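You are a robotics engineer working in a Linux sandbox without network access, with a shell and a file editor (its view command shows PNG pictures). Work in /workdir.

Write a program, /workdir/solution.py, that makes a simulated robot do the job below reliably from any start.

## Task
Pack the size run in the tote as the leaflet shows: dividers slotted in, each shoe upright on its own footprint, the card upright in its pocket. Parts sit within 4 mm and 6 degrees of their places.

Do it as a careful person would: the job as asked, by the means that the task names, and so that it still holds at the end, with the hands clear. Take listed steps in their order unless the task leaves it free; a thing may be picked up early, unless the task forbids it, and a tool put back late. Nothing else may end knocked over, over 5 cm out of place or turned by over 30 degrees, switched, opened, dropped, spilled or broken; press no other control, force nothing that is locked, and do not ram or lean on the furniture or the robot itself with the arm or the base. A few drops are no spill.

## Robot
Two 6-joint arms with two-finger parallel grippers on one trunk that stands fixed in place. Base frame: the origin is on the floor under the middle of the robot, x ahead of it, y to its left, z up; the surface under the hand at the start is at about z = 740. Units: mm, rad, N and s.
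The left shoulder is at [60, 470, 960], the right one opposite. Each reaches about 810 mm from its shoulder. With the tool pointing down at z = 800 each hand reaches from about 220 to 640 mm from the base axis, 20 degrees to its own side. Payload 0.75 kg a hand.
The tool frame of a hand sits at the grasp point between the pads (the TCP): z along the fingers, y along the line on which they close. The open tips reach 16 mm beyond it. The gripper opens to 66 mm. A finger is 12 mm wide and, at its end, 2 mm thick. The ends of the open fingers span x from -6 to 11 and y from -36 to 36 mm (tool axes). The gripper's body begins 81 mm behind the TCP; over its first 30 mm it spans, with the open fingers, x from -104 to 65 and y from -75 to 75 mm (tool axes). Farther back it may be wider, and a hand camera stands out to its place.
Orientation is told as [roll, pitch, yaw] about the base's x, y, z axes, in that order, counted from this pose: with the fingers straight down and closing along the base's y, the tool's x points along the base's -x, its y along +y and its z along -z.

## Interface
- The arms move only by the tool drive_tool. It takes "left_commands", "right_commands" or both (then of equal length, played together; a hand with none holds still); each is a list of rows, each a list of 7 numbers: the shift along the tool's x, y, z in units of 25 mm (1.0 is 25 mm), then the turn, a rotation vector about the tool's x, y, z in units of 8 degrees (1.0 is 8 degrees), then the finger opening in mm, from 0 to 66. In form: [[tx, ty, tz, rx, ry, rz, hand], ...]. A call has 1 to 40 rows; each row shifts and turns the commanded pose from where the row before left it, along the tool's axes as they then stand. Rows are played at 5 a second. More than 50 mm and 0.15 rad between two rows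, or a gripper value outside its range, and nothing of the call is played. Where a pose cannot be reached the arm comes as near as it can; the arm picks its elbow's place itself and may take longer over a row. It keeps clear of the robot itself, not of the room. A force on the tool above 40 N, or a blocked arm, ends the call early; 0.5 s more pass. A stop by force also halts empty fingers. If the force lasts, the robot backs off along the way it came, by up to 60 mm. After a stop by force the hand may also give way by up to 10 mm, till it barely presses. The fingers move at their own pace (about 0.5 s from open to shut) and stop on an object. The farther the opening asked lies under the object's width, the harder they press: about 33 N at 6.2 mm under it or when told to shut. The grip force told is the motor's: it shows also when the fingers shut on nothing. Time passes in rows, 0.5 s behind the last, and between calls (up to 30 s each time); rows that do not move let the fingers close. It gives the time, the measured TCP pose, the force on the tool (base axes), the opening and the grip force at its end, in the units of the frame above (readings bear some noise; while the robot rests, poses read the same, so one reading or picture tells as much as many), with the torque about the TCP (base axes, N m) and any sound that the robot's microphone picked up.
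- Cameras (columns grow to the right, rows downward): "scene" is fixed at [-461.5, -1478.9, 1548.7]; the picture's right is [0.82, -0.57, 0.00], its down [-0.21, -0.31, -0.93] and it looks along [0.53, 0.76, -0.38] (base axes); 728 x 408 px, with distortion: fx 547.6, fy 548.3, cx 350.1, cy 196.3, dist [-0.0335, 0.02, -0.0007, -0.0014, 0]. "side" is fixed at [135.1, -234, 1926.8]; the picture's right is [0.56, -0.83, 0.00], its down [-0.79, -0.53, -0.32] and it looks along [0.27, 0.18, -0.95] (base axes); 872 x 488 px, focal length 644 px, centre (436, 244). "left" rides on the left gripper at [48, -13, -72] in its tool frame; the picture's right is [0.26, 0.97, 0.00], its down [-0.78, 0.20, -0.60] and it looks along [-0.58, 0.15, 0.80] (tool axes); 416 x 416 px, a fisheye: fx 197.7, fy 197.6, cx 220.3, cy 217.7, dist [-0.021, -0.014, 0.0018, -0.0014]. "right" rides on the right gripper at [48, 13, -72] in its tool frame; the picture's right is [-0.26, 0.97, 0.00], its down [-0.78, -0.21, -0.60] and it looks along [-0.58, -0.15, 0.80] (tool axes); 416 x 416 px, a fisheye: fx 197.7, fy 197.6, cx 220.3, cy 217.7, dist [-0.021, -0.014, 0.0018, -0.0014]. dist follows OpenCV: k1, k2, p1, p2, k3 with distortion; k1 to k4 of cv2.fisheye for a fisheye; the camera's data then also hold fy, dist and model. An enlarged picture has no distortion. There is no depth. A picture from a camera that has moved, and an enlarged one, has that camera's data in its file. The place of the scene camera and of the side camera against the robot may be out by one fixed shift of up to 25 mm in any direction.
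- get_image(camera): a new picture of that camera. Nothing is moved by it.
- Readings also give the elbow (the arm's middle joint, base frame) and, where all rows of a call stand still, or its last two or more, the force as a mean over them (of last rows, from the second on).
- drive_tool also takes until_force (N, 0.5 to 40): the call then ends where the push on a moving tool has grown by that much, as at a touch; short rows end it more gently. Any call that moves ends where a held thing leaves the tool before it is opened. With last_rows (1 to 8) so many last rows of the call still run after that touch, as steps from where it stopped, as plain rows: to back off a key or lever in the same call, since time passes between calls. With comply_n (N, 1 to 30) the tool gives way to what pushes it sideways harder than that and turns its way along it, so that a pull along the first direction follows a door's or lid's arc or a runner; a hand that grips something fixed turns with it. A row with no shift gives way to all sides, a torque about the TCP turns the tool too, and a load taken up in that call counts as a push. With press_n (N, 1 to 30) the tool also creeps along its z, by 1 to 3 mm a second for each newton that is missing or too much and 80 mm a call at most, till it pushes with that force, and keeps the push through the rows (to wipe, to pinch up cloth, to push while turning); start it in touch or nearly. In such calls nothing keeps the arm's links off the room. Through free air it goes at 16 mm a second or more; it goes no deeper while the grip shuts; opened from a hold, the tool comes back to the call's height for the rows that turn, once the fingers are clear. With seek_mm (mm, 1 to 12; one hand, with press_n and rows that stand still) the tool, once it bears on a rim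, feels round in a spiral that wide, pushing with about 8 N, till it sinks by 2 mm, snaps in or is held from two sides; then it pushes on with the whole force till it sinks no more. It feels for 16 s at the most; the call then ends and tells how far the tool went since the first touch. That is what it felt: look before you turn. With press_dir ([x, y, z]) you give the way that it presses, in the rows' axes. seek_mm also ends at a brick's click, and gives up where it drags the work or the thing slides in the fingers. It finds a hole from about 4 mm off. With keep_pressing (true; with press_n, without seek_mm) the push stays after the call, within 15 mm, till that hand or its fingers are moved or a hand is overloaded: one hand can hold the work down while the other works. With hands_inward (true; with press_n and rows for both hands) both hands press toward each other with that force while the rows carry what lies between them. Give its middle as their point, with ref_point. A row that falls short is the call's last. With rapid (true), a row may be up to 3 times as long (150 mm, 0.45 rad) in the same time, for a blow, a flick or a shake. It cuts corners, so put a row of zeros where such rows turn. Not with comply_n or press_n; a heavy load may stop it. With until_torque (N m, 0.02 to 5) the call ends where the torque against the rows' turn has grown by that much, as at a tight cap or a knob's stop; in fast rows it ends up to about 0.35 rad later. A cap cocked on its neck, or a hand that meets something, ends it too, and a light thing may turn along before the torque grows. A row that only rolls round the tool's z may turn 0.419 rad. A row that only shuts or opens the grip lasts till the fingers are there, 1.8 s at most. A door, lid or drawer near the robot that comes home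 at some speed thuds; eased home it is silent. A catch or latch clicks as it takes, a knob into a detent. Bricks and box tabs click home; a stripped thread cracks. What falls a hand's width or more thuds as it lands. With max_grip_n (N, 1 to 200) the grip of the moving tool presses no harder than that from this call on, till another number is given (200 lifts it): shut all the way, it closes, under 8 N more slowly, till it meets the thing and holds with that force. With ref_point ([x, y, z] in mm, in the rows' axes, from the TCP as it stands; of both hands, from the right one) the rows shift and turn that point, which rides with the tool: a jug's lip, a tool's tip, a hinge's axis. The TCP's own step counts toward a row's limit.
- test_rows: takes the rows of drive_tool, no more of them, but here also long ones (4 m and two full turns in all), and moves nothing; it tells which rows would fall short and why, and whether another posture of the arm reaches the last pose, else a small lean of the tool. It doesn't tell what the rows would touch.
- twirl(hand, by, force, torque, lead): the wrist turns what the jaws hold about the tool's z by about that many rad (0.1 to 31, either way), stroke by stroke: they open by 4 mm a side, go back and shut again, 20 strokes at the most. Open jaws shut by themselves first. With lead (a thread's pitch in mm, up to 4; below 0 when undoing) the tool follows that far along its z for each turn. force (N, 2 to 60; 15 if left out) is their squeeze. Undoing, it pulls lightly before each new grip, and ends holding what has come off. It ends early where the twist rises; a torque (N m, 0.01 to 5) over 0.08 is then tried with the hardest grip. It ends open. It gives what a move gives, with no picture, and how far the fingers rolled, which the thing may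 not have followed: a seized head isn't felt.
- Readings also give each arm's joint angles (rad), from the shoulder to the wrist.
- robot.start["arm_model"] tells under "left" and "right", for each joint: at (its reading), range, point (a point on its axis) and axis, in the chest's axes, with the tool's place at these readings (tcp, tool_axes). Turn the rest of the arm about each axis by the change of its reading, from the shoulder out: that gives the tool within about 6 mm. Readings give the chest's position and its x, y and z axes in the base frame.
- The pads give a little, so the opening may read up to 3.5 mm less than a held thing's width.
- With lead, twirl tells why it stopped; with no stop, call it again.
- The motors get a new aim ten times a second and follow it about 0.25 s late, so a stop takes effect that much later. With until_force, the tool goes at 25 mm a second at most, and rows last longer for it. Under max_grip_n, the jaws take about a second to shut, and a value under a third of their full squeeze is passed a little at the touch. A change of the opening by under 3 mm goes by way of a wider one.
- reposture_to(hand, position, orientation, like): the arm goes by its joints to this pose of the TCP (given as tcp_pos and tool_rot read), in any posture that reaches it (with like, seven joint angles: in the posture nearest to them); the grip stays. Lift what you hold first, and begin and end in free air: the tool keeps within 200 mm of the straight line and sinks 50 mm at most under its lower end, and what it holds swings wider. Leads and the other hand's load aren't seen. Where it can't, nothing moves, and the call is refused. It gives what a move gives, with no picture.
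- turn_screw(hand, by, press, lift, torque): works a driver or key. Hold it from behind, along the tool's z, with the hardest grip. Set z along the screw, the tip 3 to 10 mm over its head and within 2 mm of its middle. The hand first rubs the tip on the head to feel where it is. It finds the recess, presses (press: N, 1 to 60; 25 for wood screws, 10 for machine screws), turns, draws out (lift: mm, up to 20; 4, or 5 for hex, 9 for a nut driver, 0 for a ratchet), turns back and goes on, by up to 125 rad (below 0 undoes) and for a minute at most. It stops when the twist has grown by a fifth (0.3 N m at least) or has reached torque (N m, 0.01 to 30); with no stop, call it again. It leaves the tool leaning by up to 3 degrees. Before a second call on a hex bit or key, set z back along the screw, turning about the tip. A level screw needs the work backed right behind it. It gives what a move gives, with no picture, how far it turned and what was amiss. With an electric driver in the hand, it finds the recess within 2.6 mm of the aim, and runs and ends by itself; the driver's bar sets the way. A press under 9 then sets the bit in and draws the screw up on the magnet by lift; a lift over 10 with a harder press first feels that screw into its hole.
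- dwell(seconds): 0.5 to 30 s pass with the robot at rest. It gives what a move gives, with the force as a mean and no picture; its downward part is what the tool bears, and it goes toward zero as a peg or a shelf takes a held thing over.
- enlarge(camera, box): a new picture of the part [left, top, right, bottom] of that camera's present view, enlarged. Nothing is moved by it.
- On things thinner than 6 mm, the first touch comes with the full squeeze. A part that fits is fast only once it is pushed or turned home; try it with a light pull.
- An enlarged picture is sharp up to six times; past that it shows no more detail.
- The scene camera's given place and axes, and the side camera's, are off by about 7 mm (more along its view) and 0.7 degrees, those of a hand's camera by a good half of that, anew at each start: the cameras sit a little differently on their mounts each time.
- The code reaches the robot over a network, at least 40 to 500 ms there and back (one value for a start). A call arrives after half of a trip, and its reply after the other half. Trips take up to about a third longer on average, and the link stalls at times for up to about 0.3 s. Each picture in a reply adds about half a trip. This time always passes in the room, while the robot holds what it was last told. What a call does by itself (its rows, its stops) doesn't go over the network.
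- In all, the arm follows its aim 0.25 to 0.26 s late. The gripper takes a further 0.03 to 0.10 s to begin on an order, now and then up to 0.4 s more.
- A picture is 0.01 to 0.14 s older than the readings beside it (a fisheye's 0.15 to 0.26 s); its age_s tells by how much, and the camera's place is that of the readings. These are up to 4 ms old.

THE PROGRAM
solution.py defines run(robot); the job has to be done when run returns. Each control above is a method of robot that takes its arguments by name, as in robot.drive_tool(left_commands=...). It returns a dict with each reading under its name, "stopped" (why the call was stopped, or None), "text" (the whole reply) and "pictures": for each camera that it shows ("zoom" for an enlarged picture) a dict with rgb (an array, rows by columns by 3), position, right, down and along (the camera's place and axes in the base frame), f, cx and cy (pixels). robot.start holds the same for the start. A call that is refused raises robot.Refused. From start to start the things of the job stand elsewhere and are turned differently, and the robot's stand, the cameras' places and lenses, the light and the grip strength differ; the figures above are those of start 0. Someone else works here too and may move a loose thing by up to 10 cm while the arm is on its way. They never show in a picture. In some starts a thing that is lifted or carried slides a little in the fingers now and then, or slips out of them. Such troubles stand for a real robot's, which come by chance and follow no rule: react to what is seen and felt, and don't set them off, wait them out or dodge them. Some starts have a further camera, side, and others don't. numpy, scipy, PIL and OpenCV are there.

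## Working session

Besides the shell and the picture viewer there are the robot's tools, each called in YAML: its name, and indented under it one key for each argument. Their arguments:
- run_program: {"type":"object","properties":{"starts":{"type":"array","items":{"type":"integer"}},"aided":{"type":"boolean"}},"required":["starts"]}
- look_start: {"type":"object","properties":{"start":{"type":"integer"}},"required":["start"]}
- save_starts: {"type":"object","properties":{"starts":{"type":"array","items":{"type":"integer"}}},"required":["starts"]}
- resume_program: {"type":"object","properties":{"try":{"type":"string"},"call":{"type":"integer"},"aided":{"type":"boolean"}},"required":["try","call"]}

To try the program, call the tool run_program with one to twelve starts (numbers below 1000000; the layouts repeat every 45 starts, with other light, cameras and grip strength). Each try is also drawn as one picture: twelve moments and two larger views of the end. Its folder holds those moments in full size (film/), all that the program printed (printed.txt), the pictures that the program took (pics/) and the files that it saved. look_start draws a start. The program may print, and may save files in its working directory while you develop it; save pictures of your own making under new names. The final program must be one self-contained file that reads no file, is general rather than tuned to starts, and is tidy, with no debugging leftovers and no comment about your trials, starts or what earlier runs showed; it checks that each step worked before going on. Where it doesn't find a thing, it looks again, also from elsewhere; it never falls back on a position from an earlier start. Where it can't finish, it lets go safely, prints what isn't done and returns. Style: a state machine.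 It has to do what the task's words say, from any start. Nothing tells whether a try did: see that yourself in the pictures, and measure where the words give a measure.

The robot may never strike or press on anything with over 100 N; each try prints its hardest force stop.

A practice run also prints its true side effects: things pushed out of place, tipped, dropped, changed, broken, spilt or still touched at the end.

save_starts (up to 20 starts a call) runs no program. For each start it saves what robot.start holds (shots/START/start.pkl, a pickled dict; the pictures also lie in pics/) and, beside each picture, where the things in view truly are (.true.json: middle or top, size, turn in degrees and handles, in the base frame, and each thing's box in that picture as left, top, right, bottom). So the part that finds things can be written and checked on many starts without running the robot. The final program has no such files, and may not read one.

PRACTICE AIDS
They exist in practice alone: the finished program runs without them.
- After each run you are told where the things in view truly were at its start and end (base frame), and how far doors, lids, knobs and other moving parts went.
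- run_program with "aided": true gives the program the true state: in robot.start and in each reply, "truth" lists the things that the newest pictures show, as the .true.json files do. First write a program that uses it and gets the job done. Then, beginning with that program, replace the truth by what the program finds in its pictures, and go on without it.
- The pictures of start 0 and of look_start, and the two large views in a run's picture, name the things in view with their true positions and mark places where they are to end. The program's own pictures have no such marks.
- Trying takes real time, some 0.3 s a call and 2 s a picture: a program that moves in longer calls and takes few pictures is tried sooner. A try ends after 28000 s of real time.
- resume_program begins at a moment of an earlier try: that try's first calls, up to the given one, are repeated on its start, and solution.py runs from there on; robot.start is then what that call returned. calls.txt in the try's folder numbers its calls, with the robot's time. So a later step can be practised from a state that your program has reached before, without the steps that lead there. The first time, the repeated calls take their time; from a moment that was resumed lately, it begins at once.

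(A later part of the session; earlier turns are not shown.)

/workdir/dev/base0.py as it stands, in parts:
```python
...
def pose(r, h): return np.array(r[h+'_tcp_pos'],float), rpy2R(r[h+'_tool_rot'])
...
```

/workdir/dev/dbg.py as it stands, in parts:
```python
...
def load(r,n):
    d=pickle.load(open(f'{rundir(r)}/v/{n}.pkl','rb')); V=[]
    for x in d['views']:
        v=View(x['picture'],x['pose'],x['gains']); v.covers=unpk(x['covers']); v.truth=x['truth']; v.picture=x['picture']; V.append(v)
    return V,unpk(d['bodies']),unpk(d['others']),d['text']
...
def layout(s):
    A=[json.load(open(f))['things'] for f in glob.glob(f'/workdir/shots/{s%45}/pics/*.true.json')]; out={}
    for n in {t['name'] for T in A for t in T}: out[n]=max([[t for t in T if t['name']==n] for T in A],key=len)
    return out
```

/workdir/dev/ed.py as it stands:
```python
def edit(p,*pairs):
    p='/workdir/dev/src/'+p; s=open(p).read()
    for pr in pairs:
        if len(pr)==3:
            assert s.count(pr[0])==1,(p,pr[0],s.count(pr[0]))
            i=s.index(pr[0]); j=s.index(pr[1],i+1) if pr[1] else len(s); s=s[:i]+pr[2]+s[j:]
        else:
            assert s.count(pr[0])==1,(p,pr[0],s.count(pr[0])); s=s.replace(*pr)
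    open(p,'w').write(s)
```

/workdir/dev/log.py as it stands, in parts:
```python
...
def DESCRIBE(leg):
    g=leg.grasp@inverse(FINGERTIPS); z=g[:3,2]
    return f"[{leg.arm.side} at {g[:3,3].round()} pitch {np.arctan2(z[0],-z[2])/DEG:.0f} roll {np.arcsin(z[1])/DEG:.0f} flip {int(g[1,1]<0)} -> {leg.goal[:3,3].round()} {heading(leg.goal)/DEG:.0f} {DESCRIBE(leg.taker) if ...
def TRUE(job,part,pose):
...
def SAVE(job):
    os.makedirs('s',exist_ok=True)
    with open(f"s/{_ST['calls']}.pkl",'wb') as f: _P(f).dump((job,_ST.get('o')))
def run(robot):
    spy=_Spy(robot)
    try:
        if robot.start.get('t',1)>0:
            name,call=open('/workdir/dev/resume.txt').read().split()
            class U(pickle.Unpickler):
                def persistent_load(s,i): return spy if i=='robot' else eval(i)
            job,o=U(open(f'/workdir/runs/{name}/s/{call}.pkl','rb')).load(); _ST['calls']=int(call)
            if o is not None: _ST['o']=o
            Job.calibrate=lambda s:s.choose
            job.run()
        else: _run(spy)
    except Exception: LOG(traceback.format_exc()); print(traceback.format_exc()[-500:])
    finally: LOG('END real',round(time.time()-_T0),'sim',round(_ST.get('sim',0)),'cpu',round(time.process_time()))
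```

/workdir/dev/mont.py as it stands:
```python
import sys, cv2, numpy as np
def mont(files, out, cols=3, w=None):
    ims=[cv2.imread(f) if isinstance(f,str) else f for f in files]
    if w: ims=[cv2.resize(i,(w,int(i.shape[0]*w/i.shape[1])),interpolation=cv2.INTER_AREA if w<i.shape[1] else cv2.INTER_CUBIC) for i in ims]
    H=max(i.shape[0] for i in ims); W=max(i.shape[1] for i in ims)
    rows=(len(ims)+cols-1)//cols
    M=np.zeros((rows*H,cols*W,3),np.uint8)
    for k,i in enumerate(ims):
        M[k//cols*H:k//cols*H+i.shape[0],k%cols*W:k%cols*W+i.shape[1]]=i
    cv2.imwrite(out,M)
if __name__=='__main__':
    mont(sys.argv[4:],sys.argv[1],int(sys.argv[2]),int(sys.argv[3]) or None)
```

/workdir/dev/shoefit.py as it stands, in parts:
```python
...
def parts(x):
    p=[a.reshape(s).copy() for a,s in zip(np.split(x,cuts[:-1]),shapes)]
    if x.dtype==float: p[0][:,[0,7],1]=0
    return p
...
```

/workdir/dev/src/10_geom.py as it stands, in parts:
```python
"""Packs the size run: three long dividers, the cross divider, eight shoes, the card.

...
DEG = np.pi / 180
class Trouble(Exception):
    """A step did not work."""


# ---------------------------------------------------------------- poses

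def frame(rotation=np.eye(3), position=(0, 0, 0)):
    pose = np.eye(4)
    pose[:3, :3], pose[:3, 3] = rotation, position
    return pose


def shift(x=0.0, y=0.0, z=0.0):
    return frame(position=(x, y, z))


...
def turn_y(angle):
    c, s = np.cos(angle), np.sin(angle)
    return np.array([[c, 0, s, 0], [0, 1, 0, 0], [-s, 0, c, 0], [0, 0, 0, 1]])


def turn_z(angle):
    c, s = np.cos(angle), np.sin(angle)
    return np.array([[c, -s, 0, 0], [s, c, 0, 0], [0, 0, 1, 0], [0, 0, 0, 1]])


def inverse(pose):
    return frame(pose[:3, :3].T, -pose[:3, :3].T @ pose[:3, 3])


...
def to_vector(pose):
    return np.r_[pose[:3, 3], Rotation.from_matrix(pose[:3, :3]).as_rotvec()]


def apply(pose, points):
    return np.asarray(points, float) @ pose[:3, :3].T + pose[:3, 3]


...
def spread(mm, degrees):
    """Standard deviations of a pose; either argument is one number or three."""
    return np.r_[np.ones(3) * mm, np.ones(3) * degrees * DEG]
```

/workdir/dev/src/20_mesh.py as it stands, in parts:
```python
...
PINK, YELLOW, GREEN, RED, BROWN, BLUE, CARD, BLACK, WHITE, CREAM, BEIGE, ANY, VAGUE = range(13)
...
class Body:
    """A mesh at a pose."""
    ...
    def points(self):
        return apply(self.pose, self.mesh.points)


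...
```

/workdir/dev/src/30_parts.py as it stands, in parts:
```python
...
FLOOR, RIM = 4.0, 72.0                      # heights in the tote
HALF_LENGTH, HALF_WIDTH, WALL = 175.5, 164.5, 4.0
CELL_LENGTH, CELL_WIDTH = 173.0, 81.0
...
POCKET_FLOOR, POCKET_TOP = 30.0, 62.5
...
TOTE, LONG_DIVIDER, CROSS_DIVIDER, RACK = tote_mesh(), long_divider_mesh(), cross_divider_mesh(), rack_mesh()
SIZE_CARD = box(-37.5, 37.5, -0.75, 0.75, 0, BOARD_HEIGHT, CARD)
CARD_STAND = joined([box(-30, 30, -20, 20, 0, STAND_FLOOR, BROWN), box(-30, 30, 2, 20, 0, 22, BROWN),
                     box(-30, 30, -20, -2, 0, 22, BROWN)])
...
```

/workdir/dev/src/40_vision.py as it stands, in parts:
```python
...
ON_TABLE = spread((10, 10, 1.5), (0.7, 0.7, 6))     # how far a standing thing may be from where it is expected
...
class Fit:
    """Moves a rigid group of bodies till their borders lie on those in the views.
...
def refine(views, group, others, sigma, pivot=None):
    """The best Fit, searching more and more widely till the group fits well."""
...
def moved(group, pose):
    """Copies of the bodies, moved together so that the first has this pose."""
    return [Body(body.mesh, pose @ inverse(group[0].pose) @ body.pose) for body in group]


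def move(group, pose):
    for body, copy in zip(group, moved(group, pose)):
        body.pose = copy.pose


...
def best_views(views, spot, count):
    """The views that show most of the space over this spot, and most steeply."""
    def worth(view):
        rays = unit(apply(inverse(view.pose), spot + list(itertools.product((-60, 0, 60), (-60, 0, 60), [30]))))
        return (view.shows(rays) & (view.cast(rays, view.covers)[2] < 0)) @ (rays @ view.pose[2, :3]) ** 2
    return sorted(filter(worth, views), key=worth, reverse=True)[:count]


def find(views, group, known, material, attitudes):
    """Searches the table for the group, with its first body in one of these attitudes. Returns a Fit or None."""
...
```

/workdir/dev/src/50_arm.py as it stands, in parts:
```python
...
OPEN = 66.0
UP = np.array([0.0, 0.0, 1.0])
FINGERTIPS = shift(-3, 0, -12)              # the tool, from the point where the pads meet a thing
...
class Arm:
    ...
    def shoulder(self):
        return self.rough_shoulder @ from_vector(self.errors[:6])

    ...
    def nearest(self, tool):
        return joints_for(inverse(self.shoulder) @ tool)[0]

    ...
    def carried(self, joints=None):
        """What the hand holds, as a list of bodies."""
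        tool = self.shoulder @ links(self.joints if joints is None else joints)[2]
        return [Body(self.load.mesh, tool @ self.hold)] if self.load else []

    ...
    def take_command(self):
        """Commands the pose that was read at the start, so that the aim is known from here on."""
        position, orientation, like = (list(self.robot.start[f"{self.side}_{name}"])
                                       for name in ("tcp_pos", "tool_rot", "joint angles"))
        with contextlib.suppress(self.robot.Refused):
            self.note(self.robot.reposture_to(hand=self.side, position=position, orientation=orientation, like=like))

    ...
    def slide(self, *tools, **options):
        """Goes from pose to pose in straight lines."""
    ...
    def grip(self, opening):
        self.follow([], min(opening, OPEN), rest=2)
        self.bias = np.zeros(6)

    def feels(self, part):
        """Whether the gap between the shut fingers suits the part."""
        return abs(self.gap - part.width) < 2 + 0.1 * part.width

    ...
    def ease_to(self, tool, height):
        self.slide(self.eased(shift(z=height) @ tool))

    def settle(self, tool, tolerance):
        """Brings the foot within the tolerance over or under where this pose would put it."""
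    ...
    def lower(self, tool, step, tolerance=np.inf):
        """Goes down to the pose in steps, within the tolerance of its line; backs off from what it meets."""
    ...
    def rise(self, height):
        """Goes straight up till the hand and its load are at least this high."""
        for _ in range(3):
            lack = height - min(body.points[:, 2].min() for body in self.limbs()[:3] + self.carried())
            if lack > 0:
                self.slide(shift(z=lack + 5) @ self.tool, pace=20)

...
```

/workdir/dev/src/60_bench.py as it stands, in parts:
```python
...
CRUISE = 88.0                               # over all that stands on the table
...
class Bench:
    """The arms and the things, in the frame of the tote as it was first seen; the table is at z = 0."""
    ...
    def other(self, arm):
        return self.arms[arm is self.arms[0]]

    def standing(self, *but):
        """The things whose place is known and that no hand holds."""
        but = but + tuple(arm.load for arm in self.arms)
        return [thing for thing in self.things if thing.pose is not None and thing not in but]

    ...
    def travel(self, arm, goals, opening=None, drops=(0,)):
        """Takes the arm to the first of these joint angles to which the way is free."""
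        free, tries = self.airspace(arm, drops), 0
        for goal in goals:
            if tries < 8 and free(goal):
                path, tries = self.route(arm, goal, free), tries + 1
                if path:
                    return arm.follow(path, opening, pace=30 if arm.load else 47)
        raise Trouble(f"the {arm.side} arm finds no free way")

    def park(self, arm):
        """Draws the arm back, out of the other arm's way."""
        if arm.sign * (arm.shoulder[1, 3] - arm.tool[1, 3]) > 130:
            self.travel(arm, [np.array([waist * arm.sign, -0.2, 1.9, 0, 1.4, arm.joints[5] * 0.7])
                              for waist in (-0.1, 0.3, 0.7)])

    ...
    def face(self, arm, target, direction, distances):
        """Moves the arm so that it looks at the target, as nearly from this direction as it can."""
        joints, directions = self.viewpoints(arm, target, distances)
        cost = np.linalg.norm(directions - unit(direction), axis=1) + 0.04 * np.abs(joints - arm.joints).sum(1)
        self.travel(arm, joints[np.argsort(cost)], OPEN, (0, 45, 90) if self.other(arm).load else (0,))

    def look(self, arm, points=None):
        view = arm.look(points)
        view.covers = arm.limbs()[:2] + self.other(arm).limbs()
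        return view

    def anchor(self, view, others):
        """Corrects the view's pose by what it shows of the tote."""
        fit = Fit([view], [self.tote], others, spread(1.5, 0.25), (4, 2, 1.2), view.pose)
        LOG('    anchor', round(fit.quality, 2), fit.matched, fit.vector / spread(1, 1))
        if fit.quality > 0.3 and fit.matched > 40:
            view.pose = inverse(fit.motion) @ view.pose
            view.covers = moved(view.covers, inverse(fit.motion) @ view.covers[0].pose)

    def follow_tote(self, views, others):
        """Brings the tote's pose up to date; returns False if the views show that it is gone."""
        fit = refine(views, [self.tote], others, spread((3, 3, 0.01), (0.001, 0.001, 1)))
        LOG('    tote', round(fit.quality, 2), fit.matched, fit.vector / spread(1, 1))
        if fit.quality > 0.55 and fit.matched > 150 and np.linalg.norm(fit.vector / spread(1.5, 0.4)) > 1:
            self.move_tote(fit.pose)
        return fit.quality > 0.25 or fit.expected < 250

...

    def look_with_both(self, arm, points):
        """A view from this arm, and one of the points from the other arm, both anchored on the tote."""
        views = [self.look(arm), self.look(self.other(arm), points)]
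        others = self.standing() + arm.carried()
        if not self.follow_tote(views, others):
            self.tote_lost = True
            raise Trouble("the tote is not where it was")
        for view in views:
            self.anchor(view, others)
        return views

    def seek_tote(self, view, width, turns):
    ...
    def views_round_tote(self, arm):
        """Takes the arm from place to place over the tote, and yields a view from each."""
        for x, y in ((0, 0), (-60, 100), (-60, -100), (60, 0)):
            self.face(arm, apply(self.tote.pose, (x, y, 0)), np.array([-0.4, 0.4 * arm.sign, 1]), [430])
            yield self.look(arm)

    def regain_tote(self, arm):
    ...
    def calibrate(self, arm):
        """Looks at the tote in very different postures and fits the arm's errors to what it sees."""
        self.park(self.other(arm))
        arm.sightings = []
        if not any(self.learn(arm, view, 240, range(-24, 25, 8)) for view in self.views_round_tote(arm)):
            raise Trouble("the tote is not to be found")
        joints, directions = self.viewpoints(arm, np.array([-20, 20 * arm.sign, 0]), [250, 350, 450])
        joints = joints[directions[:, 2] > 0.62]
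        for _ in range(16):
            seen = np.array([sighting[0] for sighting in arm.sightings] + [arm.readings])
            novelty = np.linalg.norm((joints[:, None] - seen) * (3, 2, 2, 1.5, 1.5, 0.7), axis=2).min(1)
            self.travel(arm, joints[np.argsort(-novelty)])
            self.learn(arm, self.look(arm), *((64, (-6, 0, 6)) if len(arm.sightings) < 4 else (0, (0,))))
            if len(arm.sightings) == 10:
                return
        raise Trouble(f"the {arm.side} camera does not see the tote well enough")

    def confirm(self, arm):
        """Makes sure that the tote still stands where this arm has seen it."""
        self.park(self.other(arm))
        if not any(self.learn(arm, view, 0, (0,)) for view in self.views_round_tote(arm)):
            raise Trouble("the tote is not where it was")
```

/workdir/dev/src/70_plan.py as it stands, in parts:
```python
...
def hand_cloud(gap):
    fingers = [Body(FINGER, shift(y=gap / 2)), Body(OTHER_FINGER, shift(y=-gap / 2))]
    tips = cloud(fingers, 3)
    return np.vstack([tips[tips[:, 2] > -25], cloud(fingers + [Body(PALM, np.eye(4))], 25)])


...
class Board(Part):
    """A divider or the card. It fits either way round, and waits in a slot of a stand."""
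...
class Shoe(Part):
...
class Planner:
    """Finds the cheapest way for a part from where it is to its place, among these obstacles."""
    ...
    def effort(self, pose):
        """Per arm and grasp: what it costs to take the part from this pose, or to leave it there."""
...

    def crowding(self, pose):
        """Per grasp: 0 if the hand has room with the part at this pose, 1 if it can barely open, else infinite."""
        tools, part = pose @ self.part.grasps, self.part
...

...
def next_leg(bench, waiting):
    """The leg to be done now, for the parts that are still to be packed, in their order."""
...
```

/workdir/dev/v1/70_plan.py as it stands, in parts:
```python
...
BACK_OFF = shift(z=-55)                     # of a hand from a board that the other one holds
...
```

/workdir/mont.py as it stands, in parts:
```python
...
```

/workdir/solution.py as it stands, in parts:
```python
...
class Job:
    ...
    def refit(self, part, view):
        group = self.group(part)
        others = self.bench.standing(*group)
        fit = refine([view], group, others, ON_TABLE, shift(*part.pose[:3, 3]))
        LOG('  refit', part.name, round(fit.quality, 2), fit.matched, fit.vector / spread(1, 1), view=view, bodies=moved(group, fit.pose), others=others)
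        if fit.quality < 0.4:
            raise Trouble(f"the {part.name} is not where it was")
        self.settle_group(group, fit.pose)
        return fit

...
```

```bash
cd /workdir && cat > dev/src/80_job.py <<'EOF'
# ---------------------------------------------------------------- the job

PATIENCE = 24                               # plans and troubles in a row that bring no part to its place
SWEEPS = [[(x, y * side, -0.15, 0) for side in (-1, 1) for x, y in ((-70, 290), (70, 290), (70, 490), (-70, 490))],
          [(x, y * side, -0.3, -0.3 * side) for side in (1, -1) for y in (90, 380, 600) for x in (-130, 130)]]


def apart(one, two):
    """The distance and the angle, in degrees, between two poses."""
    return np.linalg.norm(to_vector(inverse(one) @ two).reshape(2, 3), axis=1) / (1, DEG)


class Job:
    """The state machine. Each state is a method that returns the next one, or raises Trouble."""

    def __init__(self, robot):
        self.bench, self.troubles = Bench(robot), (Trouble, robot.Refused)
        self.stands = rack, card_stand = [Body(RACK), Body(CARD_STAND)]
        across = turn_z(-90 * DEG)
        dividers = [Board(f"{name} divider", LONG_DIVIDER, BROWN, shift(0, side * CELL_WIDTH, FLOOR), 18, rack, side - 0.5)
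                    for name, side in (("right", -1), ("middle", 0), ("left", 1))]
        dividers.append(Board("cross divider", CROSS_DIVIDER, WHITE, shift(z=FLOOR) @ across, 16, rack, 1.5))
        self.shoes = [Shoe(index) for index in range(8)]
        self.card = Board("card", SIZE_CARD, CARD, shift(-HALF_LENGTH - 1.8, 0, POCKET_FLOOR) @ across, 10, card_stand, 0)
        self.parts = dividers + self.shoes + [self.card]
        self.bench.things += self.stands + self.parts
        self.leg = self.source = self.focus = None
        self.calibrated, self.unsorted = False, []
        self.patience, self.progress = PATIENCE, 0

    def run(self):
        state = self.begin
        while state:
            LOG('==', state.__name__, self.leg and self.leg.part.name)
            try:
                state = state()
            except self.troubles as trouble:
                LOG('TROUBLE', trouble)
                print(f"{state.__name__}: {trouble}")
                self.patience -= 1
                state = self.recover if self.patience > 0 else self.finish

    # helpers

    @property
    def waiting(self):
        return [part for part in self.parts if not part.packed]

    @property
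    def goal(self):
        return self.bench.tote.pose @ self.leg.goal

    def group(self, thing):
        """The thing, with the stand that it is in and all else that is in that stand."""
        stand = thing if thing in self.stands else thing.stand
        others = [stand] + [part for part in self.parts if part.stand is stand] if stand else []
        return [thing] + [other for other in others if other is not thing]

    def forget(self, thing):
        self.focus = thing.pose[:3, 3]
        for body in self.group(thing):
            body.pose = None

    def fit_standing(self, thing, views):
        group = self.group(thing)
        return refine(views, group, self.bench.standing(*group), ON_TABLE, shift(*thing.pose[:3, 3]))

    def refit(self, part, view):
        """Brings the pose of a waiting part up to date; returns by how much it changed."""
        fit = self.fit_standing(part, [view])
        LOG('  refit', part.name, round(fit.quality, 2), fit.matched, fit.vector / spread(1, 1), TRUE(self, part, fit.pose), view=view, bodies=moved(self.group(part), fit.pose), others=self.bench.standing(*self.group(part)))
        if fit.quality < 0.4:
            self.forget(part)
            raise Trouble(f"the {part.name} is not where it was")
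        change = apart(part.pose, fit.pose)
        move(self.group(part), fit.pose)
        return change

    def review(self, views, things):
        """Checks the poses of waiting things against the views; returns whether all of them are still there."""
        for thing in things:
            near = best_views(views, thing.pose[:3, 3], 1)
            fit = self.fit_standing(thing, near) if near else None
            if fit and fit.expected > 50:
                LOG('  review', getattr(thing, 'name', 'stand'), round(fit.quality, 2), fit.expected, fit.vector / spread(1, 1))
                if fit.quality < 0.28:
                    self.forget(thing)
                elif fit.quality > 0.55 and (apart(thing.pose, fit.pose) > (8, 6)).any():
                    move(self.group(thing), fit.pose)
        return all(thing.pose is not None for thing in things)

    def loose_things(self):
        return self.stands + [part for part in self.waiting if part.stand is None]

    def seek(self, thing, views):
        """Searches the views for a stand with its boards, or for a part on its own."""
        group = self.group(thing)
        model = [Body(body.mesh, np.eye(4) if body is thing else body.slot) for body in group]
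        fit = find(views, model, self.bench.standing(), BROWN if thing in self.stands else thing.material, [np.eye(4)])
        for body, copy in zip(group, moved(model, fit.pose) if fit else []):
            body.pose = copy.pose

    def measure_load(self, arm, sigma):
        """Measures with both cameras how the hand holds its load."""
        held, others = arm.carried(), self.bench.standing()
        corners = np.array(list(itertools.product((-40, 40), (-40, 40), [0])))
        views = self.bench.look_with_both(arm, np.vstack([held[0].points, *(held[0].points[:, None] * (1, 1, 0) + corners)]))
        pivot = frame(held[0].pose[:3, :3], (arm.tool @ inverse(FINGERTIPS))[:3, 3])
        fit = refine(views, held, others, sigma, pivot)
        if fit.quality < 0.6:
            rough = refine(views[1:], held, others, spread(8, 10), pivot)
            fit = max(fit, refine(views, moved(held, rough.pose), others, spread(3, 3), pivot), key=lambda fit: fit.closeness)
        LOG('  load', arm.load.name, round(fit.quality, 2), fit.matched, fit.vector / spread(1, 1), fit.sigma / spread(1, 1), TRUE(self, arm.load, fit.pose), views=views, bodies=[Body(arm.load.mesh, fit.pose), self.bench.tote], others=others)
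        if fit.quality < 0.4:
            arm.slipped = arm.gap < 0.1
            raise Trouble(f"the {arm.load.name} is not to be seen in the hand")
        arm.hold = inverse(arm.tool) @ fit.pose

    def measure_placed(self, part, views):
        """Measures a part that was put down, and notes whether it is at its place."""
        sigma = spread((3, 3, 2), 2) if isinstance(part, Shoe) else spread((1, 1, 3), (0.3, 1, 0.3))
        fit = refine(views, [part], self.bench.standing(), sigma)
        LOG('  check', part.name, round(fit.quality, 2), fit.matched, fit.vector / spread(1, 1), fit.sigma / spread(1, 1), TRUE(self, part, fit.pose), views=views, bodies=[Body(part.mesh, fit.pose)], others=self.bench.standing(part))
        if fit.quality < 0.4:
            part.packed = False
            self.forget(part)
            raise Trouble(f"the {part.name} is not where it was put")
        part.pose = fit.pose
        return min((apart(self.bench.tote.pose @ part.place @ turn, fit.pose) for turn in part.turns), key=sum)

    def hover(self, arm, goal):
        """Brings the load over this pose."""
        tool = goal @ inverse(arm.hold)
        tool = shift(z=CRUISE + 4 - goal[2, 3]) @ tool
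        self.bench.travel(arm, [arm.nearest(shift(z=more) @ tool) for more in (12, 30, 60)])
        arm.slide(tool)

    # states

    def begin(self):
        for arm in self.bench.arms:
            arm.take_command()
        return self.calibrate

    def calibrate(self):
        for arm in self.bench.arms[::-1]:
            self.bench.calibrate(arm)
        self.bench.confirm(self.bench.arms[1])
        self.calibrated = True
        return self.survey

    def survey(self):
        """Finds the things whose place is not known: first near the last trouble, then all over the table."""
        near = [] if self.focus is None else [[(*self.focus[:2], -0.15, 0), (*self.focus[:2], -0.7, 0)]]
        self.focus, views = None, []
        for stations in near + SWEEPS:
            fresh = []
            for x, y, *slant in stations:
                with contextlib.suppress(NoWay):
                    fresh.append(self.bench.view_of(np.array([x, y, 0]), np.r_[slant, 1], [340]))
            views += fresh
            LOG('survey', views=fresh)
            self.review(fresh, [thing for thing in self.loose_things() if thing.pose is not None])
            self.unsorted += [pair for pair in zip(self.shoes[::2], self.shoes[1::2])
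                              if pair not in self.unsorted and all(shoe.pose is None for shoe in pair)]
            for thing in self.loose_things():
                if thing.pose is None:
                    self.seek(thing, views)
            if all(part.pose is not None for part in self.waiting):
                break
        if self.waiting and self.waiting[0].pose is None:
            self.patience -= PATIENCE // 3
            raise Trouble(f"the {self.waiting[0].name} is not to be found")
        return self.tell_feet

    def tell_feet(self):
        """Looks closely at each pair to tell its left shoe from its right."""
        for pair in [pair for pair in self.unsorted if all(shoe.pose is not None for shoe in pair)]:
            votes = []
            for shoe, twin in (pair, pair[::-1]):
                view = self.bench.view_of(shoe.points.mean(0), UP, [230, 280], shoe.points)
                self.refit(shoe, view)
                own, mirrored = (Fit([view], [Body(mesh, shoe.pose)], self.bench.standing(shoe), ON_TABLE, (1.5, 1))
                                 for mesh in (shoe.mesh, twin.mesh))
                votes.append(own.closeness - mirrored.closeness)
            LOG('feet', np.array(votes))
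            if sum(votes) < 0:
                pair[0].pose, pair[1].pose = pair[1].pose, pair[0].pose
            self.unsorted.remove(pair)
        return self.plan

    def plan(self):
        SAVE(self)
        waiting = self.waiting
        if len(self.parts) - len(waiting) > self.progress:
            self.patience, self.progress = PATIENCE, len(self.parts) - len(waiting)
        self.patience -= 1
        if self.patience < 0:
            return self.finish
        if not waiting:
            return self.inspect
        if waiting[0].pose is None:
            return self.survey
        self.leg = next_leg(self.bench, waiting)
        LOG('plan 0', self.leg.part.name, DESCRIBE(self.leg))
        return self.pick

    def pick(self):
        bench, part, arm, grasp = self.bench, self.leg.part, self.leg.arm, self.leg.grasp
        self.focus = part.pose[:3, 3]
        lift = CRUISE + 4 - apply(part.pose @ grasp, hand_cloud(OPEN))[:, 2].min()
        bench.park(bench.other(arm))
        bench.travel(arm, [arm.nearest(shift(z=lift + more) @ part.pose @ grasp) for more in (45, 10, 70)], OPEN)
        view = bench.look(arm)
        change = self.refit(part, view)
        if not self.review([view], [thing for thing in self.loose_things() if thing.pose is not None
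                                    and thing not in self.group(part) and apart(thing.pose, part.pose)[0] < 160]):
            return self.survey
        if (change > (12, 8)).any():
            return self.plan
        arm.slide(shift(z=lift) @ part.pose @ grasp)
        if (self.refit(part, bench.look(arm)) > (5, 4)).any():
            return self.plan
        tool = part.pose @ grasp
        arm.slide(shift(z=lift - 5) @ tool, opening=self.leg.opening)
        arm.lower(tool, 10, 2.5)
        arm.settle(tool, 1.2)
        arm.grip(0)
        LOG('  gap', arm.gap, part.width)
        if not arm.feels(part):
            raise Trouble(f"the fingers have missed the {part.name}")
        arm.load, arm.hold, arm.slipped = part, inverse(arm.tool) @ part.pose, False
        self.source, part.stand = (part.pose, part.stand), None
        arm.rise(CRUISE)
        return self.hand_over if self.leg.taker else self.carry

    def hand_over(self):
        bench, part, giver, leg = self.bench, self.leg.part, self.leg.arm, self.leg.taker
        taker = leg.arm
        bench.park(taker)
        bench.travel(giver, [giver.nearest(self.goal @ inverse(giver.hold))])
        bench.face(taker, giver.carried()[0].points.mean(0), np.array([-1, 0.3 * taker.sign, 0.8]), [280, 340])
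        self.measure_load(giver, spread((3, 2, 3), (2, 4, 1.5)))
        tool = giver.tool @ giver.hold @ leg.grasp
        bench.travel(taker, [taker.nearest(tool @ BACK_OFF)], part.opening)
        try:
            taker.slide(tool @ shift(z=-25))
            taker.slide(tool)
            taker.settle(tool, 1.0)
            taker.grip(0)
            LOG('  gap', taker.gap, giver.gap)
            if not taker.feels(part):
                raise Trouble(f"the fingers have missed the {part.name}")
            taker.load, taker.hold, taker.slipped = part, inverse(taker.tool) @ giver.tool @ giver.hold, False
            giver.load, self.leg = None, leg
        finally:
            empty = giver if taker.load else taker
            empty.grip(part.opening)
            empty.slide(empty.tool @ BACK_OFF)
        return self.carry

    def carry(self):
        """Brings the part over its goal and measures it there, with the other arm looking on."""
        bench, part, arm = self.bench, self.leg.part, self.leg.arm
        watcher = bench.other(arm)
        bench.park(watcher)
        self.hover(arm, self.goal)
        directions = [(-0.1, watcher.sign, 0.9), (-0.6, 0.6 * watcher.sign, 1), (-1, 0.4 * watcher.sign, 1)]
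        if part.mesh in (CROSS_DIVIDER, SIZE_CARD):
            directions.reverse()
        bench.face(watcher, arm.carried()[0].points.mean(0) - 30 * UP, np.array(directions[self.leg.tries % 3]), [280, 340, 420])
        self.measure_load(arm, spread((3, 2, 3), (3, 4, 2)))
        return self.insert if isinstance(part, Board) else self.set_down

    def insert(self):
        """Slots a board in corner first. The card also feels its way along the tote's wall."""
        arm, part = self.leg.arm, self.leg.part
        mouth, wall = (POCKET_TOP, self.bench.tote.pose[:3, 0]) if part is self.card else (RIM, np.zeros(3))

        def tool(along, height, tilt=12.0, press=0.0):
            """With the low corner at this height and the other one tilt higher."""
            tilted = shift(part.half + along) @ turn_y(tilt / 2 / part.half) @ shift(-part.half)
            return shift(*wall * press + UP * (height - self.goal[2, 3])) @ self.goal @ tilted @ inverse(arm.hold)

        arm.slide(tool(-3, RIM + 12, press=-4))
        arm.lower(tool(-3, RIM + 5, press=-4), 10)
        self.measure_load(arm, spread(1.5, 1.0))
        arm.lower(tool(-3, mouth + 3, press=-4), 6, 2.0)
        arm.settle(tool(-3, mouth + 3, press=2), 1.2)
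        arm.lower(tool(-3, mouth - 5, press=2), 6, 2.0)
        arm.ease_to(tool(1.2, mouth - 5, press=2), 0)
        arm.ease_to(tool(1.2, mouth - 6, 0, press=2), 0)
        LOG('  level', arm.force, TRUE(self, part, arm.tool @ arm.hold))
        arm.lower(tool(0.5, mouth - 16, 0, press=1), 6, 2.0)
        arm.lower(tool(0, self.goal[2, 3], 0, press=1), 10)
        self.measure_load(arm, spread((1.5, 1.5, 3), (1, 2, 1)))
        arm.lower(tool(0, self.goal[2, 3] + 1, 0), 6)
        return self.release

    def set_down(self):
        arm = self.leg.arm
        arm.lower(shift(z=14) @ self.goal @ inverse(arm.hold), 10, 4.0)
        self.measure_load(arm, spread(2, 1.5))
        tool = self.goal @ inverse(arm.hold)
        arm.lower(shift(z=5) @ tool, 10, 2.0)
        arm.settle(tool, 0.9)
        arm.lower(tool, 6)
        return self.release

    def put_back(self):
        """Returns the part to where it was taken from."""
        arm, (pose, stand) = self.leg.arm, self.source
        self.bench.park(self.bench.other(arm))
        self.hover(arm, pose)
        arm.lower(pose @ inverse(arm.hold), 8, 1.5)
        arm.load.pose, arm.load.stand, arm.load, self.focus = pose, stand, None, pose[:3, 3]
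        return self.recover

    def release(self):
        arm, part = self.leg.arm, self.leg.part
        part.pose, arm.load, self.focus = self.goal, None, self.goal[:3, 3]
        arm.grip(part.width + 8)
        arm.rise(CRUISE + 30)
        arm.grip(OPEN)
        return self.check

    def check(self):
        """Measures the part that was let go; unless it is well within its place, it will be taken again."""
        part = self.leg.part
        miss = self.measure_placed(part, self.bench.look_with_both(self.leg.arm, np.vstack([part.points - 40, part.points + 40])))
        leniency = 1 if isinstance(part, Board) else min((PATIENCE - self.patience) / 8, 1)
        part.packed = (miss < np.array([2.0, 3.5]) + 1.4 * leniency).all()
        LOG('  miss', miss, part.packed)
        return self.plan

    def inspect(self):
        """Looks over the packed tote once more, from both sides."""
        bench, views = self.bench, []
        for arm in bench.arms:
            bench.park(bench.other(arm))
            for x, slant in ((-110, -0.6), (70, -0.1)):
                bench.face(arm, apply(bench.tote.pose, (x, 70 * arm.sign, 30)), np.array([slant, 0, 1]), [230, 280])
                views.append(bench.look(arm))
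        bench.tie(views, bench.standing())
        for part in self.parts:
            part.packed = (self.measure_placed(part, best_views(views, part.pose[:3, 3], 3)) < (3.7, 5.5)).all()
            LOG('  final', part.name, part.packed, apart(bench.tote.pose @ part.place, part.pose))
        return self.plan if self.waiting else self.finish

    def recover(self):
        """Brings both hands into free air after a trouble, and finds the state to go on from."""
        bench = self.bench
        for arm in bench.arms:
            if arm.load and (arm.slipped or not arm.feels(arm.load)):
                arm.load.pose = arm.tool @ arm.hold
                self.forget(arm.load)
                arm.load = None
            if not arm.load and not arm.opening:
                arm.grip(arm.gap + 8)
            arm.rise(CRUISE)
        if not self.calibrated:
            return self.calibrate
        if bench.tote_lost:
            bench.regain_tote(min(bench.arms, key=lambda arm: bool(arm.load)))
        if not any(arm.load for arm in bench.arms):
            return self.survey
        self.leg.tries += 1
        if self.leg.tries % 8 > (1 if isinstance(self.leg.part, Shoe) else 5):
            return self.put_back
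        return self.hand_over if self.leg.taker else self.carry

    def finish(self):
        """Lays down what a hand may still hold, draws both arms back and reports."""
        for arm in self.bench.arms:
            with contextlib.suppress(*self.troubles):
                if arm.load:
                    arm.lower(shift(z=-arm.carried()[0].points[:, 2].min()) @ arm.tool, 8)
            with contextlib.suppress(*self.troubles):
                arm.load = None
                arm.grip(arm.gap + 8)
                arm.rise(CRUISE + 30)
                self.bench.park(arm)
        print("Not packed: " + ", ".join(part.name for part in self.waiting) if self.waiting else "The tote is packed.")


def run(robot):
    Job(robot).run()
EOF
cat > /tmp/e.py <<'EOF'
import sys; sys.path.insert(0,'/workdir/dev')
from ed import edit
edit('10_geom.py',('''    """A step did not work."""
''','''    """A step did not work."""


class NoWay(Trouble):
    """An arm finds no free way; nothing has moved."""
'''))
edit('60_bench.py',('raise Trouble(f"the {arm.side} arm finds no free way")','raise NoWay(f"the {arm.side} arm finds no free way")'),
('''    def anchor(self, view, others):''','''    def view_of(self, target, direction, distances, points=None):
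        """A view of the target from the nearer arm."""
        arm = min(self.arms, key=lambda arm: np.linalg.norm(arm.shoulder[:3, 3] - target))
        self.park(self.other(arm))
        self.face(arm, target, direction, distances)
        return self.look(arm, points)

    def anchor(self, view, others):'''),
('''    def look_with_both(self, arm, points):
        """A view from this arm, and one of the points from the other arm, both anchored on the tote."""
        views = [self.look(arm), self.look(self.other(arm), points)]
        others = self.standing() + arm.carried()
        if not self.follow_tote(views, others):
            self.tote_lost = True
            raise Trouble("the tote is not where it was")
        for view in views:
            self.anchor(view, others)
        return views
''','''    def tie(self, views, others):
        """Makes the views and the tote's pose agree."""
        if not self.follow_tote(views, others):
            self.tote_lost = True
            raise Trouble("the tote is not where it was")
        for view in views:
            self.anchor(view, others)

    def look_with_both(self, arm, points):
        """A view from this arm, and one of the points from the other arm, both tied to the tote."""
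        views = [self.look(arm), self.look(self.other(arm), points)]
        self.tie(views, self.standing() + arm.carried())
        return views
'''),
('''        """Takes the arm from place to place over the tote, and yields a view from each."""
''','''        """Takes the arm from place to place over the tote, and yields a view from each."""
        self.park(self.other(arm))
'''),
('''        self.park(self.other(arm))
        arm.sightings = []
''','''        arm.sightings = []
'''),
('''        """Makes sure that the tote still stands where this arm has seen it."""
        self.park(self.other(arm))
''','''        """Makes sure that the tote still stands where this arm has seen it."""
'''))
EOF
python3 /tmp/e.py; sed -i 's/Job.calibrate=lambda s:s.choose/Job.begin=lambda s:s.plan/' dev/log.py
cat > dev/t22.py <<'EOF'
# offline: plan all shoes on the true layouts
from dbg import *
import types
exec(open('/workdir/dev/log.py').read().split('def DESCRIBE')[1].split('def TRUE')[0].join(['def DESCRIBE','']))
OUT=[]
def LOG(*a,**k): OUT.append(' '.join(map(str,a)).strip())
def make(s):
    st=pickle.load(open(f'/workdir/shots/{s}/start.pkl','rb'))
    job=Job(types.SimpleNamespace(start=st,Refused=KeyError)); Y=layout(s)
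    o=np.array(Y['grooved tote'][0]['centre'])+(3.5,0,0); o[2]=740
    for a in job.bench.arms: a.rough_shoulder=shift(*-o)@a.told_shoulder
    T=sum([Y.get(n,[]) for n in ('pink shoe','yellow shoe','green shoe','red shoe')],[])
    if len(T)<8: return None
    for sh,t in zip(job.shoes,T): sh.pose=shift(*(t['centre']-o)[:2])@turn_z((t['yaw']+90)*DEG)
    for p in job.parts[:4]: p.pose,p.packed,p.stand=p.place,True,None
    for b,k in zip(job.stands,('rack','stand')):
        t=[v[0] for n,v in Y.items() if k in n and 'leaflet' not in n][0]; b.pose=shift(*(t['centre']-o)[:2])@turn_z(t['yaw']*DEG)
    return job
if __name__=='__main__':
  for s in map(int,sys.argv[1:]):
    job=make(s)
    if not job: continue
    t0=time.time(); n=0; print('start',s)
    while len(job.waiting)>1 and n<25:
        OUT.clear(); n+=1
        try: leg=next_leg(job.bench,job.waiting)
        except Trouble as e: print('  ',e); break
        leg.part.pose=leg.goal; leg.part.packed=apart(leg.goal,leg.part.place)[0]<3
        if not leg.part.packed or not OUT[-1].startswith('cost') or float(OUT[-1].split()[1])>4.5: print('  ',leg.part.name,DESCRIBE(leg),OUT[-1])
    print('  legs',n,round(time.time()-t0),'s')
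EOF
cd dev && python3 t22.py 0 1 3 11 13
```

```text
Traceback (most recent call last):
  File "/workdir/dev/t22.py", line 21, in <module>
    job=make(s)
  File "/workdir/dev/t22.py", line 17, in make
    t=[v[0] for n,v in Y.items() if k in n and 'leaflet' not in n][0]; b.pose=shift(*(t['centre']-o)[:2])@turn_z(t['yaw']*DEG)
      ~~~~~~~~~~~~~~~~~~~~~~~~~~~~~~~~~~~~~~~~~~~~~~~~~~~~~~~~~~~~^^^
IndexError: list index out of range
```

```bash
cd /workdir/dev && python3 -c "
from dbg import *
for n,v in layout(0).items(): print(n,[(t['centre'],t['size'],t['yaw']) for t in v][:1])
"
```

```text
white divider [([552.0, 269.0, 776.0], [319.0, 3.0, 60.0], -1.0)]
red shoe [([600.0, -579.0, 778.0], [65.0, 163.0, 75.0], -98.0)]
grooved tote [([491.0, -50.0, 776.0], [329.0, 358.0, 72.0], -90.0)]
size run card [([310.0, 217.0, 776.0], [74.0, 2.0, 60.0], -100.0)]
pink shoe [([430.0, -501.0, 771.0], [54.0, 135.0, 62.0], -35.0)]
brown divider [([550.0, 161.0, 776.0], [341.0, 3.0, 60.0], -1.0)]
yellow shoe [([399.0, 451.0, 773.0], [58.0, 144.0, 67.0], 15.0)]
green shoe [([419.0, -276.0, 775.0], [61.0, 153.0, 71.0], -86.0)]Traceback (most recent call last):
  File "<string>", line 3, in <module>
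    for n,v in layout(0).items(): print(n,[(t['centre'],t['size'],t['yaw']) for t in v][:1])
                                                        ~^^^^^^^^
KeyError: 'size'
```

```bash
cd /workdir/dev && python3 - <<'EOF'
s=open('t22.py').read()
s=s.replace("for b,k in zip(job.stands,('rack','stand')):","for b,k in zip(job.stands,('brown divider','size run card')):").replace("t=[v[0] for","t=[v[-1] for")
open('t22.py','w').write(s)
EOF
python3 t22.py 0 1 3 11 13
```

```text
start 0
  ahead left yellow shoe inf 8.1Traceback (most recent call last):
  File "/workdir/dev/t22.py", line 29, in <module>
    if not leg.part.packed or not OUT[-1].startswith('cost') or float(OUT[-1].split()[1])>4.5: print('  ',leg.part.name,DESCRIBE(leg),OUT[-1])
                                                                                                                                      ~~~^^^^
IndexError: list index out of range
```

```bash
cd /workdir/dev && sed -i "s/^def make(s):/import dbg; dbg.LOG=LOG\ndef make(s):/" t22.py && python3 t22.py 0 1 3 11 13
```

```text
start 0
   left yellow shoe [left at [-18.   0.  42.] pitch 15 roll 0 flip 0 -> [-86.  40.   4.] 0 ] ahead left yellow shoe inf 8.1
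   left yellow shoe [right at [-18.   0.  42.] pitch 10 roll 0 flip 0 -> [-135. -370.    0.] 30 ] ahead left yellow shoe inf 5.2
   left green shoe [right at [-19.   0.  46.] pitch 10 roll 0 flip 0 -> [-86.  40.   4.] 0 ] ahead left green shoe inf 11.2
   left green shoe [left at [-19.   0.  46.] pitch 15 roll 0 flip 0 -> [-135.  370.    0.] 0 ] ahead left green shoe inf 8.5
   right red shoe [left at [-20.   0.  49.] pitch 15 roll 0 flip 0 -> [-86.  40.   4.] 0 ] ahead right red shoe inf 9.0
   right red shoe [right at [-20.   0.  49.] pitch 10 roll 0 flip 0 -> [-135. -215.    0.] 0 ] ahead right red shoe inf 6.1
   left pink shoe [right at [-17.   0.  43.] pitch 25 roll 4 flip 0 -> [-87. 121.   4.] 0 ] cost 6.1
   left green shoe [left at [-19.   0.  50.] pitch 25 roll 0 flip 0 -> [ 85. 121.   4.] 0 ] cost 5.6
   right green shoe [right at [-19.   0.  46.] pitch 0 roll 0 flip 0 -> [-135. -370.    0.] 30 ] cost 9.6
   right green shoe [right at [-19.   0.  50.] pitch 40 roll 0 flip 0 -> [85. 40.  4.] 0 ] cost 7.1
  legs 15 39 sTraceback (most recent call last):
  File "/workdir/dev/t22.py", line 22, in <module>
    job=make(s)
  File "/workdir/dev/t22.py", line 11, in make
    o=np.array(Y['grooved tote'][0]['centre'])+(3.5,0,0); o[2]=740
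               ~^^^^^^^^^^^^^^^^
KeyError: 'grooved tote'
```

```bash
cd /workdir/dev && python3 - <<'EOF'
s=open('t22.py').read()
s=s.replace("o=np.array(Y['grooved tote'][0]['centre'])+(3.5,0,0)","o=np.array(Y['grooved tote'][0]['centre'] if 'grooved tote' in Y else {1:(441,0,0)}.get(s,(441,-50,0)))+(3.5,0,0)")
open('t22.py','w').write(s)
EOF
(python3 t22.py 1 3 11 13 > /tmp/a.txt &  python3 t22.py 2 7 14 16 18 > /tmp/b.txt; wait); cat /tmp/a.txt /tmp/b.txt | sed 's/ shoe//g; s/  */ /g'
```

```text
start 1
 left green [right at [-19. 0. 46.] pitch 0 roll 0 flip 0 -> [-86. -40. 4.] 0 ] ahead left green inf 9.0
 left green [left at [-19. 0. 46.] pitch 15 roll 0 flip 0 -> [-65. 260. 0.] 90 ] ahead left green inf 6.5
 right green [right at [-19. 0. 46.] pitch 0 roll 0 flip 0 -> [-86. -40. 4.] 0 ] ahead right green inf 26.4
 right green [left at [-19. 0. 46.] pitch 20 roll 0 flip 0 -> [85. 40. 4.] 0 ] ahead right green inf 23.9
 right red [left at [-20. 0. 49.] pitch 0 roll 0 flip 0 -> [-86. 40. 4.] 0 ] ahead right red inf 8.8
 right red [right at [-20. 0. 49.] pitch 15 roll 0 flip 0 -> [-135. -215. 0.] 180 ] ahead right red inf 6.3
 left pink [right at [-17. 0. 39.] pitch 15 roll 0 flip 0 -> [-86. 40. 4.] 0 ] cost 6.1
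 legs 14 27 s
start 3
 left green [right at [-19. 0. 46.] pitch 15 roll 0 flip 0 -> [-86. -40. 4.] 0 ] ahead left green 12.3 9.4
 left green [left at [-19. 0. 46.] pitch 10 roll 0 flip 0 -> [-135. 370. 0.] 0 ] ahead left green inf 6.4
 right green [right at [-19. 0. 46.] pitch 0 roll 4 flip 0 -> [-86. -40. 4.] 0 ] ahead right green 12.4 10.4
 right green [left at [-19. 0. 46.] pitch 10 roll 0 flip 0 -> [-135. 490. 0.] 150 ] ahead right green inf 6.5
 right red [left at [-20. 0. 49.] pitch -10 roll -4 flip 0 -> [-86. -40. 4.] 0 ] ahead right red 14.8 13.6
 right red [right at [-20. 0. 49.] pitch 15 roll 0 flip 0 -> [-135. -215. 0.] 0 ] ahead right red inf 8.4
 left red [right at [-20. 0. 49.] pitch 15 roll 0 flip 0 -> [-86. -40. 4.] 0 ] ahead left red inf 31.0
 left red [left at [-20. 0. 53.] pitch 35 roll -4 flip 0 -> [ 85. -40. 4.] 0 ] ahead left red inf 28.1
 left pink [right at [-17. 0. 39.] pitch 15 roll 0 flip 0 -> [-86. -40. 4.] 0 ] cost 6.3
 right pink [right at [-17. 0. 39.] pitch 15 roll 0 flip 0 -> [-86. -40. 4.] 0 ] cost 5.6
 right red [right at [-20. 0. 53.] pitch 30 roll 0 flip 0 -> [ 85. -121. 4.] 0 ] cost 5.4
 legs 17 42 s
start 11
 left yellow [left at [-18. 0. 42.] pitch 15 roll 0 flip 0 -> [-86. 40. 4.] 0 ] ahead left yellow inf 27.1
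 left yellow [right at [-18. 0. 42.] pitch 15 roll 0 flip 0 -> [-87. -40. 4.] 0 ] ahead left yellow inf 23.2
 right red [left at [-20. 0. 49.] pitch -10 roll 0 flip 0 -> [-135. 370. 0.] 0 ] ahead right red inf 31.0
 right red [left at [-20. 0. 49.] pitch 25 roll 0 flip 0 -> [-86. 40. 4.] 0 ] ahead right red inf 28.1
 right red [right at [-20. 0. 49.] pitch 20 roll 0 flip 0 -> [ 85. -121. 4.] 0 ] ahead right red inf 24.6
 left pink [right at [-17. 0. 39.] pitch 15 roll 0 flip 0 -> [-86. 40. 4.] 0 ] cost 8.4
 left pink [left at [-17. 0. 43.] pitch 20 roll 0 flip 0 -> [-87. 121. 4.] 0 ] cost 5.2
 right yellow [right at [-18. 0. 42.] pitch -10 roll 0 flip 0 -> [ -87. -121. 4.] 0 ] cost 4.7
 there is no way to bring the left green to its place
 legs 10 48 s
start 13
 left yellow [left at [-18. 0. 42.] pitch 0 roll 0 flip 0 -> [-65. 260. 0.] 90 ] cost 6.2
 right red [left at [-20. 0. 49.] pitch 0 roll 0 flip 0 -> [-65. 310. 0.] 90 ] cost 7.7
 right red [right at [-20. 0. 49.] pitch 30 roll -4 flip 0 -> [ 85. -121. 4.] 0 ] cost 5.2
 legs 10 28 s
start 2
 left yellow [left at [-18. 0. 42.] pitch 0 roll 4 flip 0 -> [-86. 122. 4.] 0 ] ahead left yellow inf 8.2
 left yellow [right at [-18. 0. 42.] pitch 5 roll 4 flip 0 -> [ 5. -370. 0.] -60 ] ahead left yellow inf 5.4
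 right red [left at [-20. 0. 49.] pitch 0 roll 4 flip 0 -> [-86. 122. 4.] 0 ] ahead right red inf 26.2
 right red [right at [-20. 0. 53.] pitch 10 roll 0 flip 0 -> [ 85. -121. 4.] 0 ] ahead right red inf 23.3
 left green [right at [-19. 0. 50.] pitch 35 roll 4 flip 0 -> [ 85. 121. 4.] 0 ] cost 6.7
 legs 11 22 s
start 7
 left yellow [left at [-18. 0. 42.] pitch 5 roll 4 flip 0 -> [-86. 122. 4.] 0 ] ahead left yellow inf 26.8
 left yellow [right at [-18. 0. 42.] pitch 5 roll 4 flip 0 -> [-87. -40. 4.] 0 ] ahead left yellow inf 23.6
 right red [left at [-20. 0. 49.] pitch -20 roll 0 flip 1 -> [-135. 370. 0.] 0 ] ahead right red inf 31.5
 right red [left at [-20. 0. 49.] pitch 10 roll 4 flip 0 -> [-86. 122. 4.] 0 ] ahead right red inf 27.2
 right red [right at [-20. 0. 53.] pitch 10 roll 0 flip 0 -> [ 85. -121. 4.] 0 ] ahead right red inf 24.1
 there is no way to bring the left green to its place
 legs 9 23 s
start 14
 right red [left at [-20. 0. 49.] pitch 15 roll 0 flip 0 -> [-86. 40. 4.] 0 ] ahead right red inf 25.9
 right red [right at [-20. 0. 49.] pitch 0 roll -4 flip 0 -> [ 85. -121. 4.] 0 ] ahead right red inf 22.8
 left yellow [left at [-18. 0. 42.] pitch 5 roll -4 flip 0 -> [-86. 40. 4.] 0 ] ahead left yellow 10.2 8.1
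 left yellow [right at [-18. 0. 42.] pitch 0 roll 0 flip 0 -> [ -65. -370. 0.] 0 ] ahead left yellow inf 5.0
 left green [right at [-19. 0. 46.] pitch 20 roll 4 flip 0 -> [ 85. 121. 4.] 0 ] cost 5.4
 legs 11 15 s
start 16
 left yellow [left at [-18. 0. 42.] pitch -10 roll 0 flip 0 -> [-135. 235. 0.] 30 ] cost 6.3
 left green [right at [-19. 0. 46.] pitch 0 roll 4 flip 0 -> [-135. -215. 0.] 0 ] cost 9.2
 left green [right at [-19. 0. 50.] pitch 35 roll 4 flip 0 -> [ 85. 121. 4.] 0 ] cost 6.3
 right red [left at [-20. 0. 49.] pitch -10 roll 4 flip 0 -> [-135. 235. 0.] 30 ] cost 7.5
 legs 11 28 s
start 18
 left yellow [left at [-18. 0. 42.] pitch 0 roll 0 flip 0 -> [-135. 235. 0.] 30 ] cost 5.4
 left green [right at [-19. 0. 50.] pitch 30 roll 4 flip 0 -> [ 85. 121. 4.] 0 ] cost 5.5
 right red [left at [-20. 0. 49.] pitch 0 roll 0 flip 0 -> [-135. 235. 0.] 30 ] cost 6.3
 legs 10 23 s
```

```bash
cd /workdir/dev && cat > t23.py <<'EOF'
from t22 import *
for s in (7,11,0,16):
    job=make(s)
    for i in (4,5,6):
        p=job.shoes[i]; pl=Planner(job.bench,p,job.bench.standing(p,*job.shoes[:i])+[Body(q.mesh,q.place) for q in job.shoes[:i]])
        e=pl.effort(pl.goals[0]); c=pl.crowding(pl.goals[0])
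        for a,arm in enumerate(job.bench.arms):
            ok=np.flatnonzero(e[a]<np.inf); ok2=np.flatnonzero(e[a]+c<np.inf)
            if len(ok): 
                print(s,i,arm.side,len(ok),len(ok2),[ (round(float(e[a,k]+c[k]),1),DESCRIBE(pl.leg(a,k,None,pl.goals[0])).split('at')[1].split('->')[0]) for k in sorted(ok2 if len(ok2) else ok,key=lambda k:e[a,k])[:2]])
EOF
python3 t23.py | sed 's/  */ /g'
```

```text
7 4 left 165 0 [(inf, ' [-19. 0. 46.] pitch 45 roll -4 flip 0 '), (inf, ' [-19. 0. 46.] pitch 40 roll -4 flip 0 ')]
7 4 right 57 0 [(inf, ' [-19. 0. 46.] pitch 50 roll 8 flip 0 '), (inf, ' [-19. 0. 46.] pitch 55 roll 8 flip 0 ')]
7 5 right 290 26 [(3.3, ' [-19. 0. 46.] pitch 30 roll 0 flip 0 '), (3.4, ' [-19. 0. 50.] pitch 35 roll 0 flip 0 ')]
7 6 right 442 142 [(1.5, ' [-20. 0. 49.] pitch 20 roll 0 flip 0 '), (1.6, ' [-20. 0. 49.] pitch 25 roll 0 flip 0 ')]
11 4 left 183 0 [(inf, ' [-19. 0. 46.] pitch 45 roll -4 flip 0 '), (inf, ' [-19. 0. 46.] pitch 40 roll -4 flip 0 ')]
11 5 left 4 0 [(inf, ' [-31. 0. 46.] pitch 50 roll -12 flip 0 '), (inf, ' [-31. 0. 46.] pitch 55 roll -12 flip 0 ')]
11 5 right 30 0 [(inf, ' [-19. 0. 50.] pitch 55 roll 8 flip 0 '), (inf, ' [-19. 0. 50.] pitch 50 roll 8 flip 1 ')]
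11 6 right 240 26 [(3.6, ' [-20. 0. 49.] pitch 35 roll 0 flip 0 '), (3.7, ' [-20. 0. 53.] pitch 40 roll 4 flip 0 ')]
0 4 left 318 7 [(3.7, ' [-19. 0. 50.] pitch 35 roll 4 flip 0 '), (3.7, ' [-19. 0. 50.] pitch 25 roll 0 flip 0 ')]
0 5 left 84 0 [(inf, ' [-19. 0. 46.] pitch 50 roll -4 flip 0 '), (inf, ' [-19. 0. 46.] pitch 55 roll -4 flip 0 ')]
0 5 right 137 1 [(4.7, ' [-19. 0. 50.] pitch 40 roll 0 flip 0 ')]
0 6 right 353 83 [(2.8, ' [-20. 0. 49.] pitch 30 roll 0 flip 0 '), (2.8, ' [-20. 0. 49.] pitch 25 roll 4 flip 0 ')]
16 4 left 39 0 [(inf, ' [-19. 0. 46.] pitch 55 roll -8 flip 0 '), (inf, ' [-19. 0. 46.] pitch 55 roll -8 flip 1 ')]
16 4 right 195 3 [(3.9, ' [-19. 0. 50.] pitch 35 roll 4 flip 0 '), (4.3, ' [-19. 0. 50.] pitch 30 roll 4 flip 0 ')]
16 5 right 391 76 [(2.6, ' [-19. 0. 46.] pitch 25 roll 0 flip 0 '), (2.8, ' [-19. 0. 46.] pitch 30 roll 0 flip 0 ')]
16 6 right 494 194 [(1.3, ' [-20. 0. 49.] pitch 10 roll 0 flip 0 '), (1.4, ' [-20. 0. 49.] pitch 15 roll 0 flip 0 ')]
```

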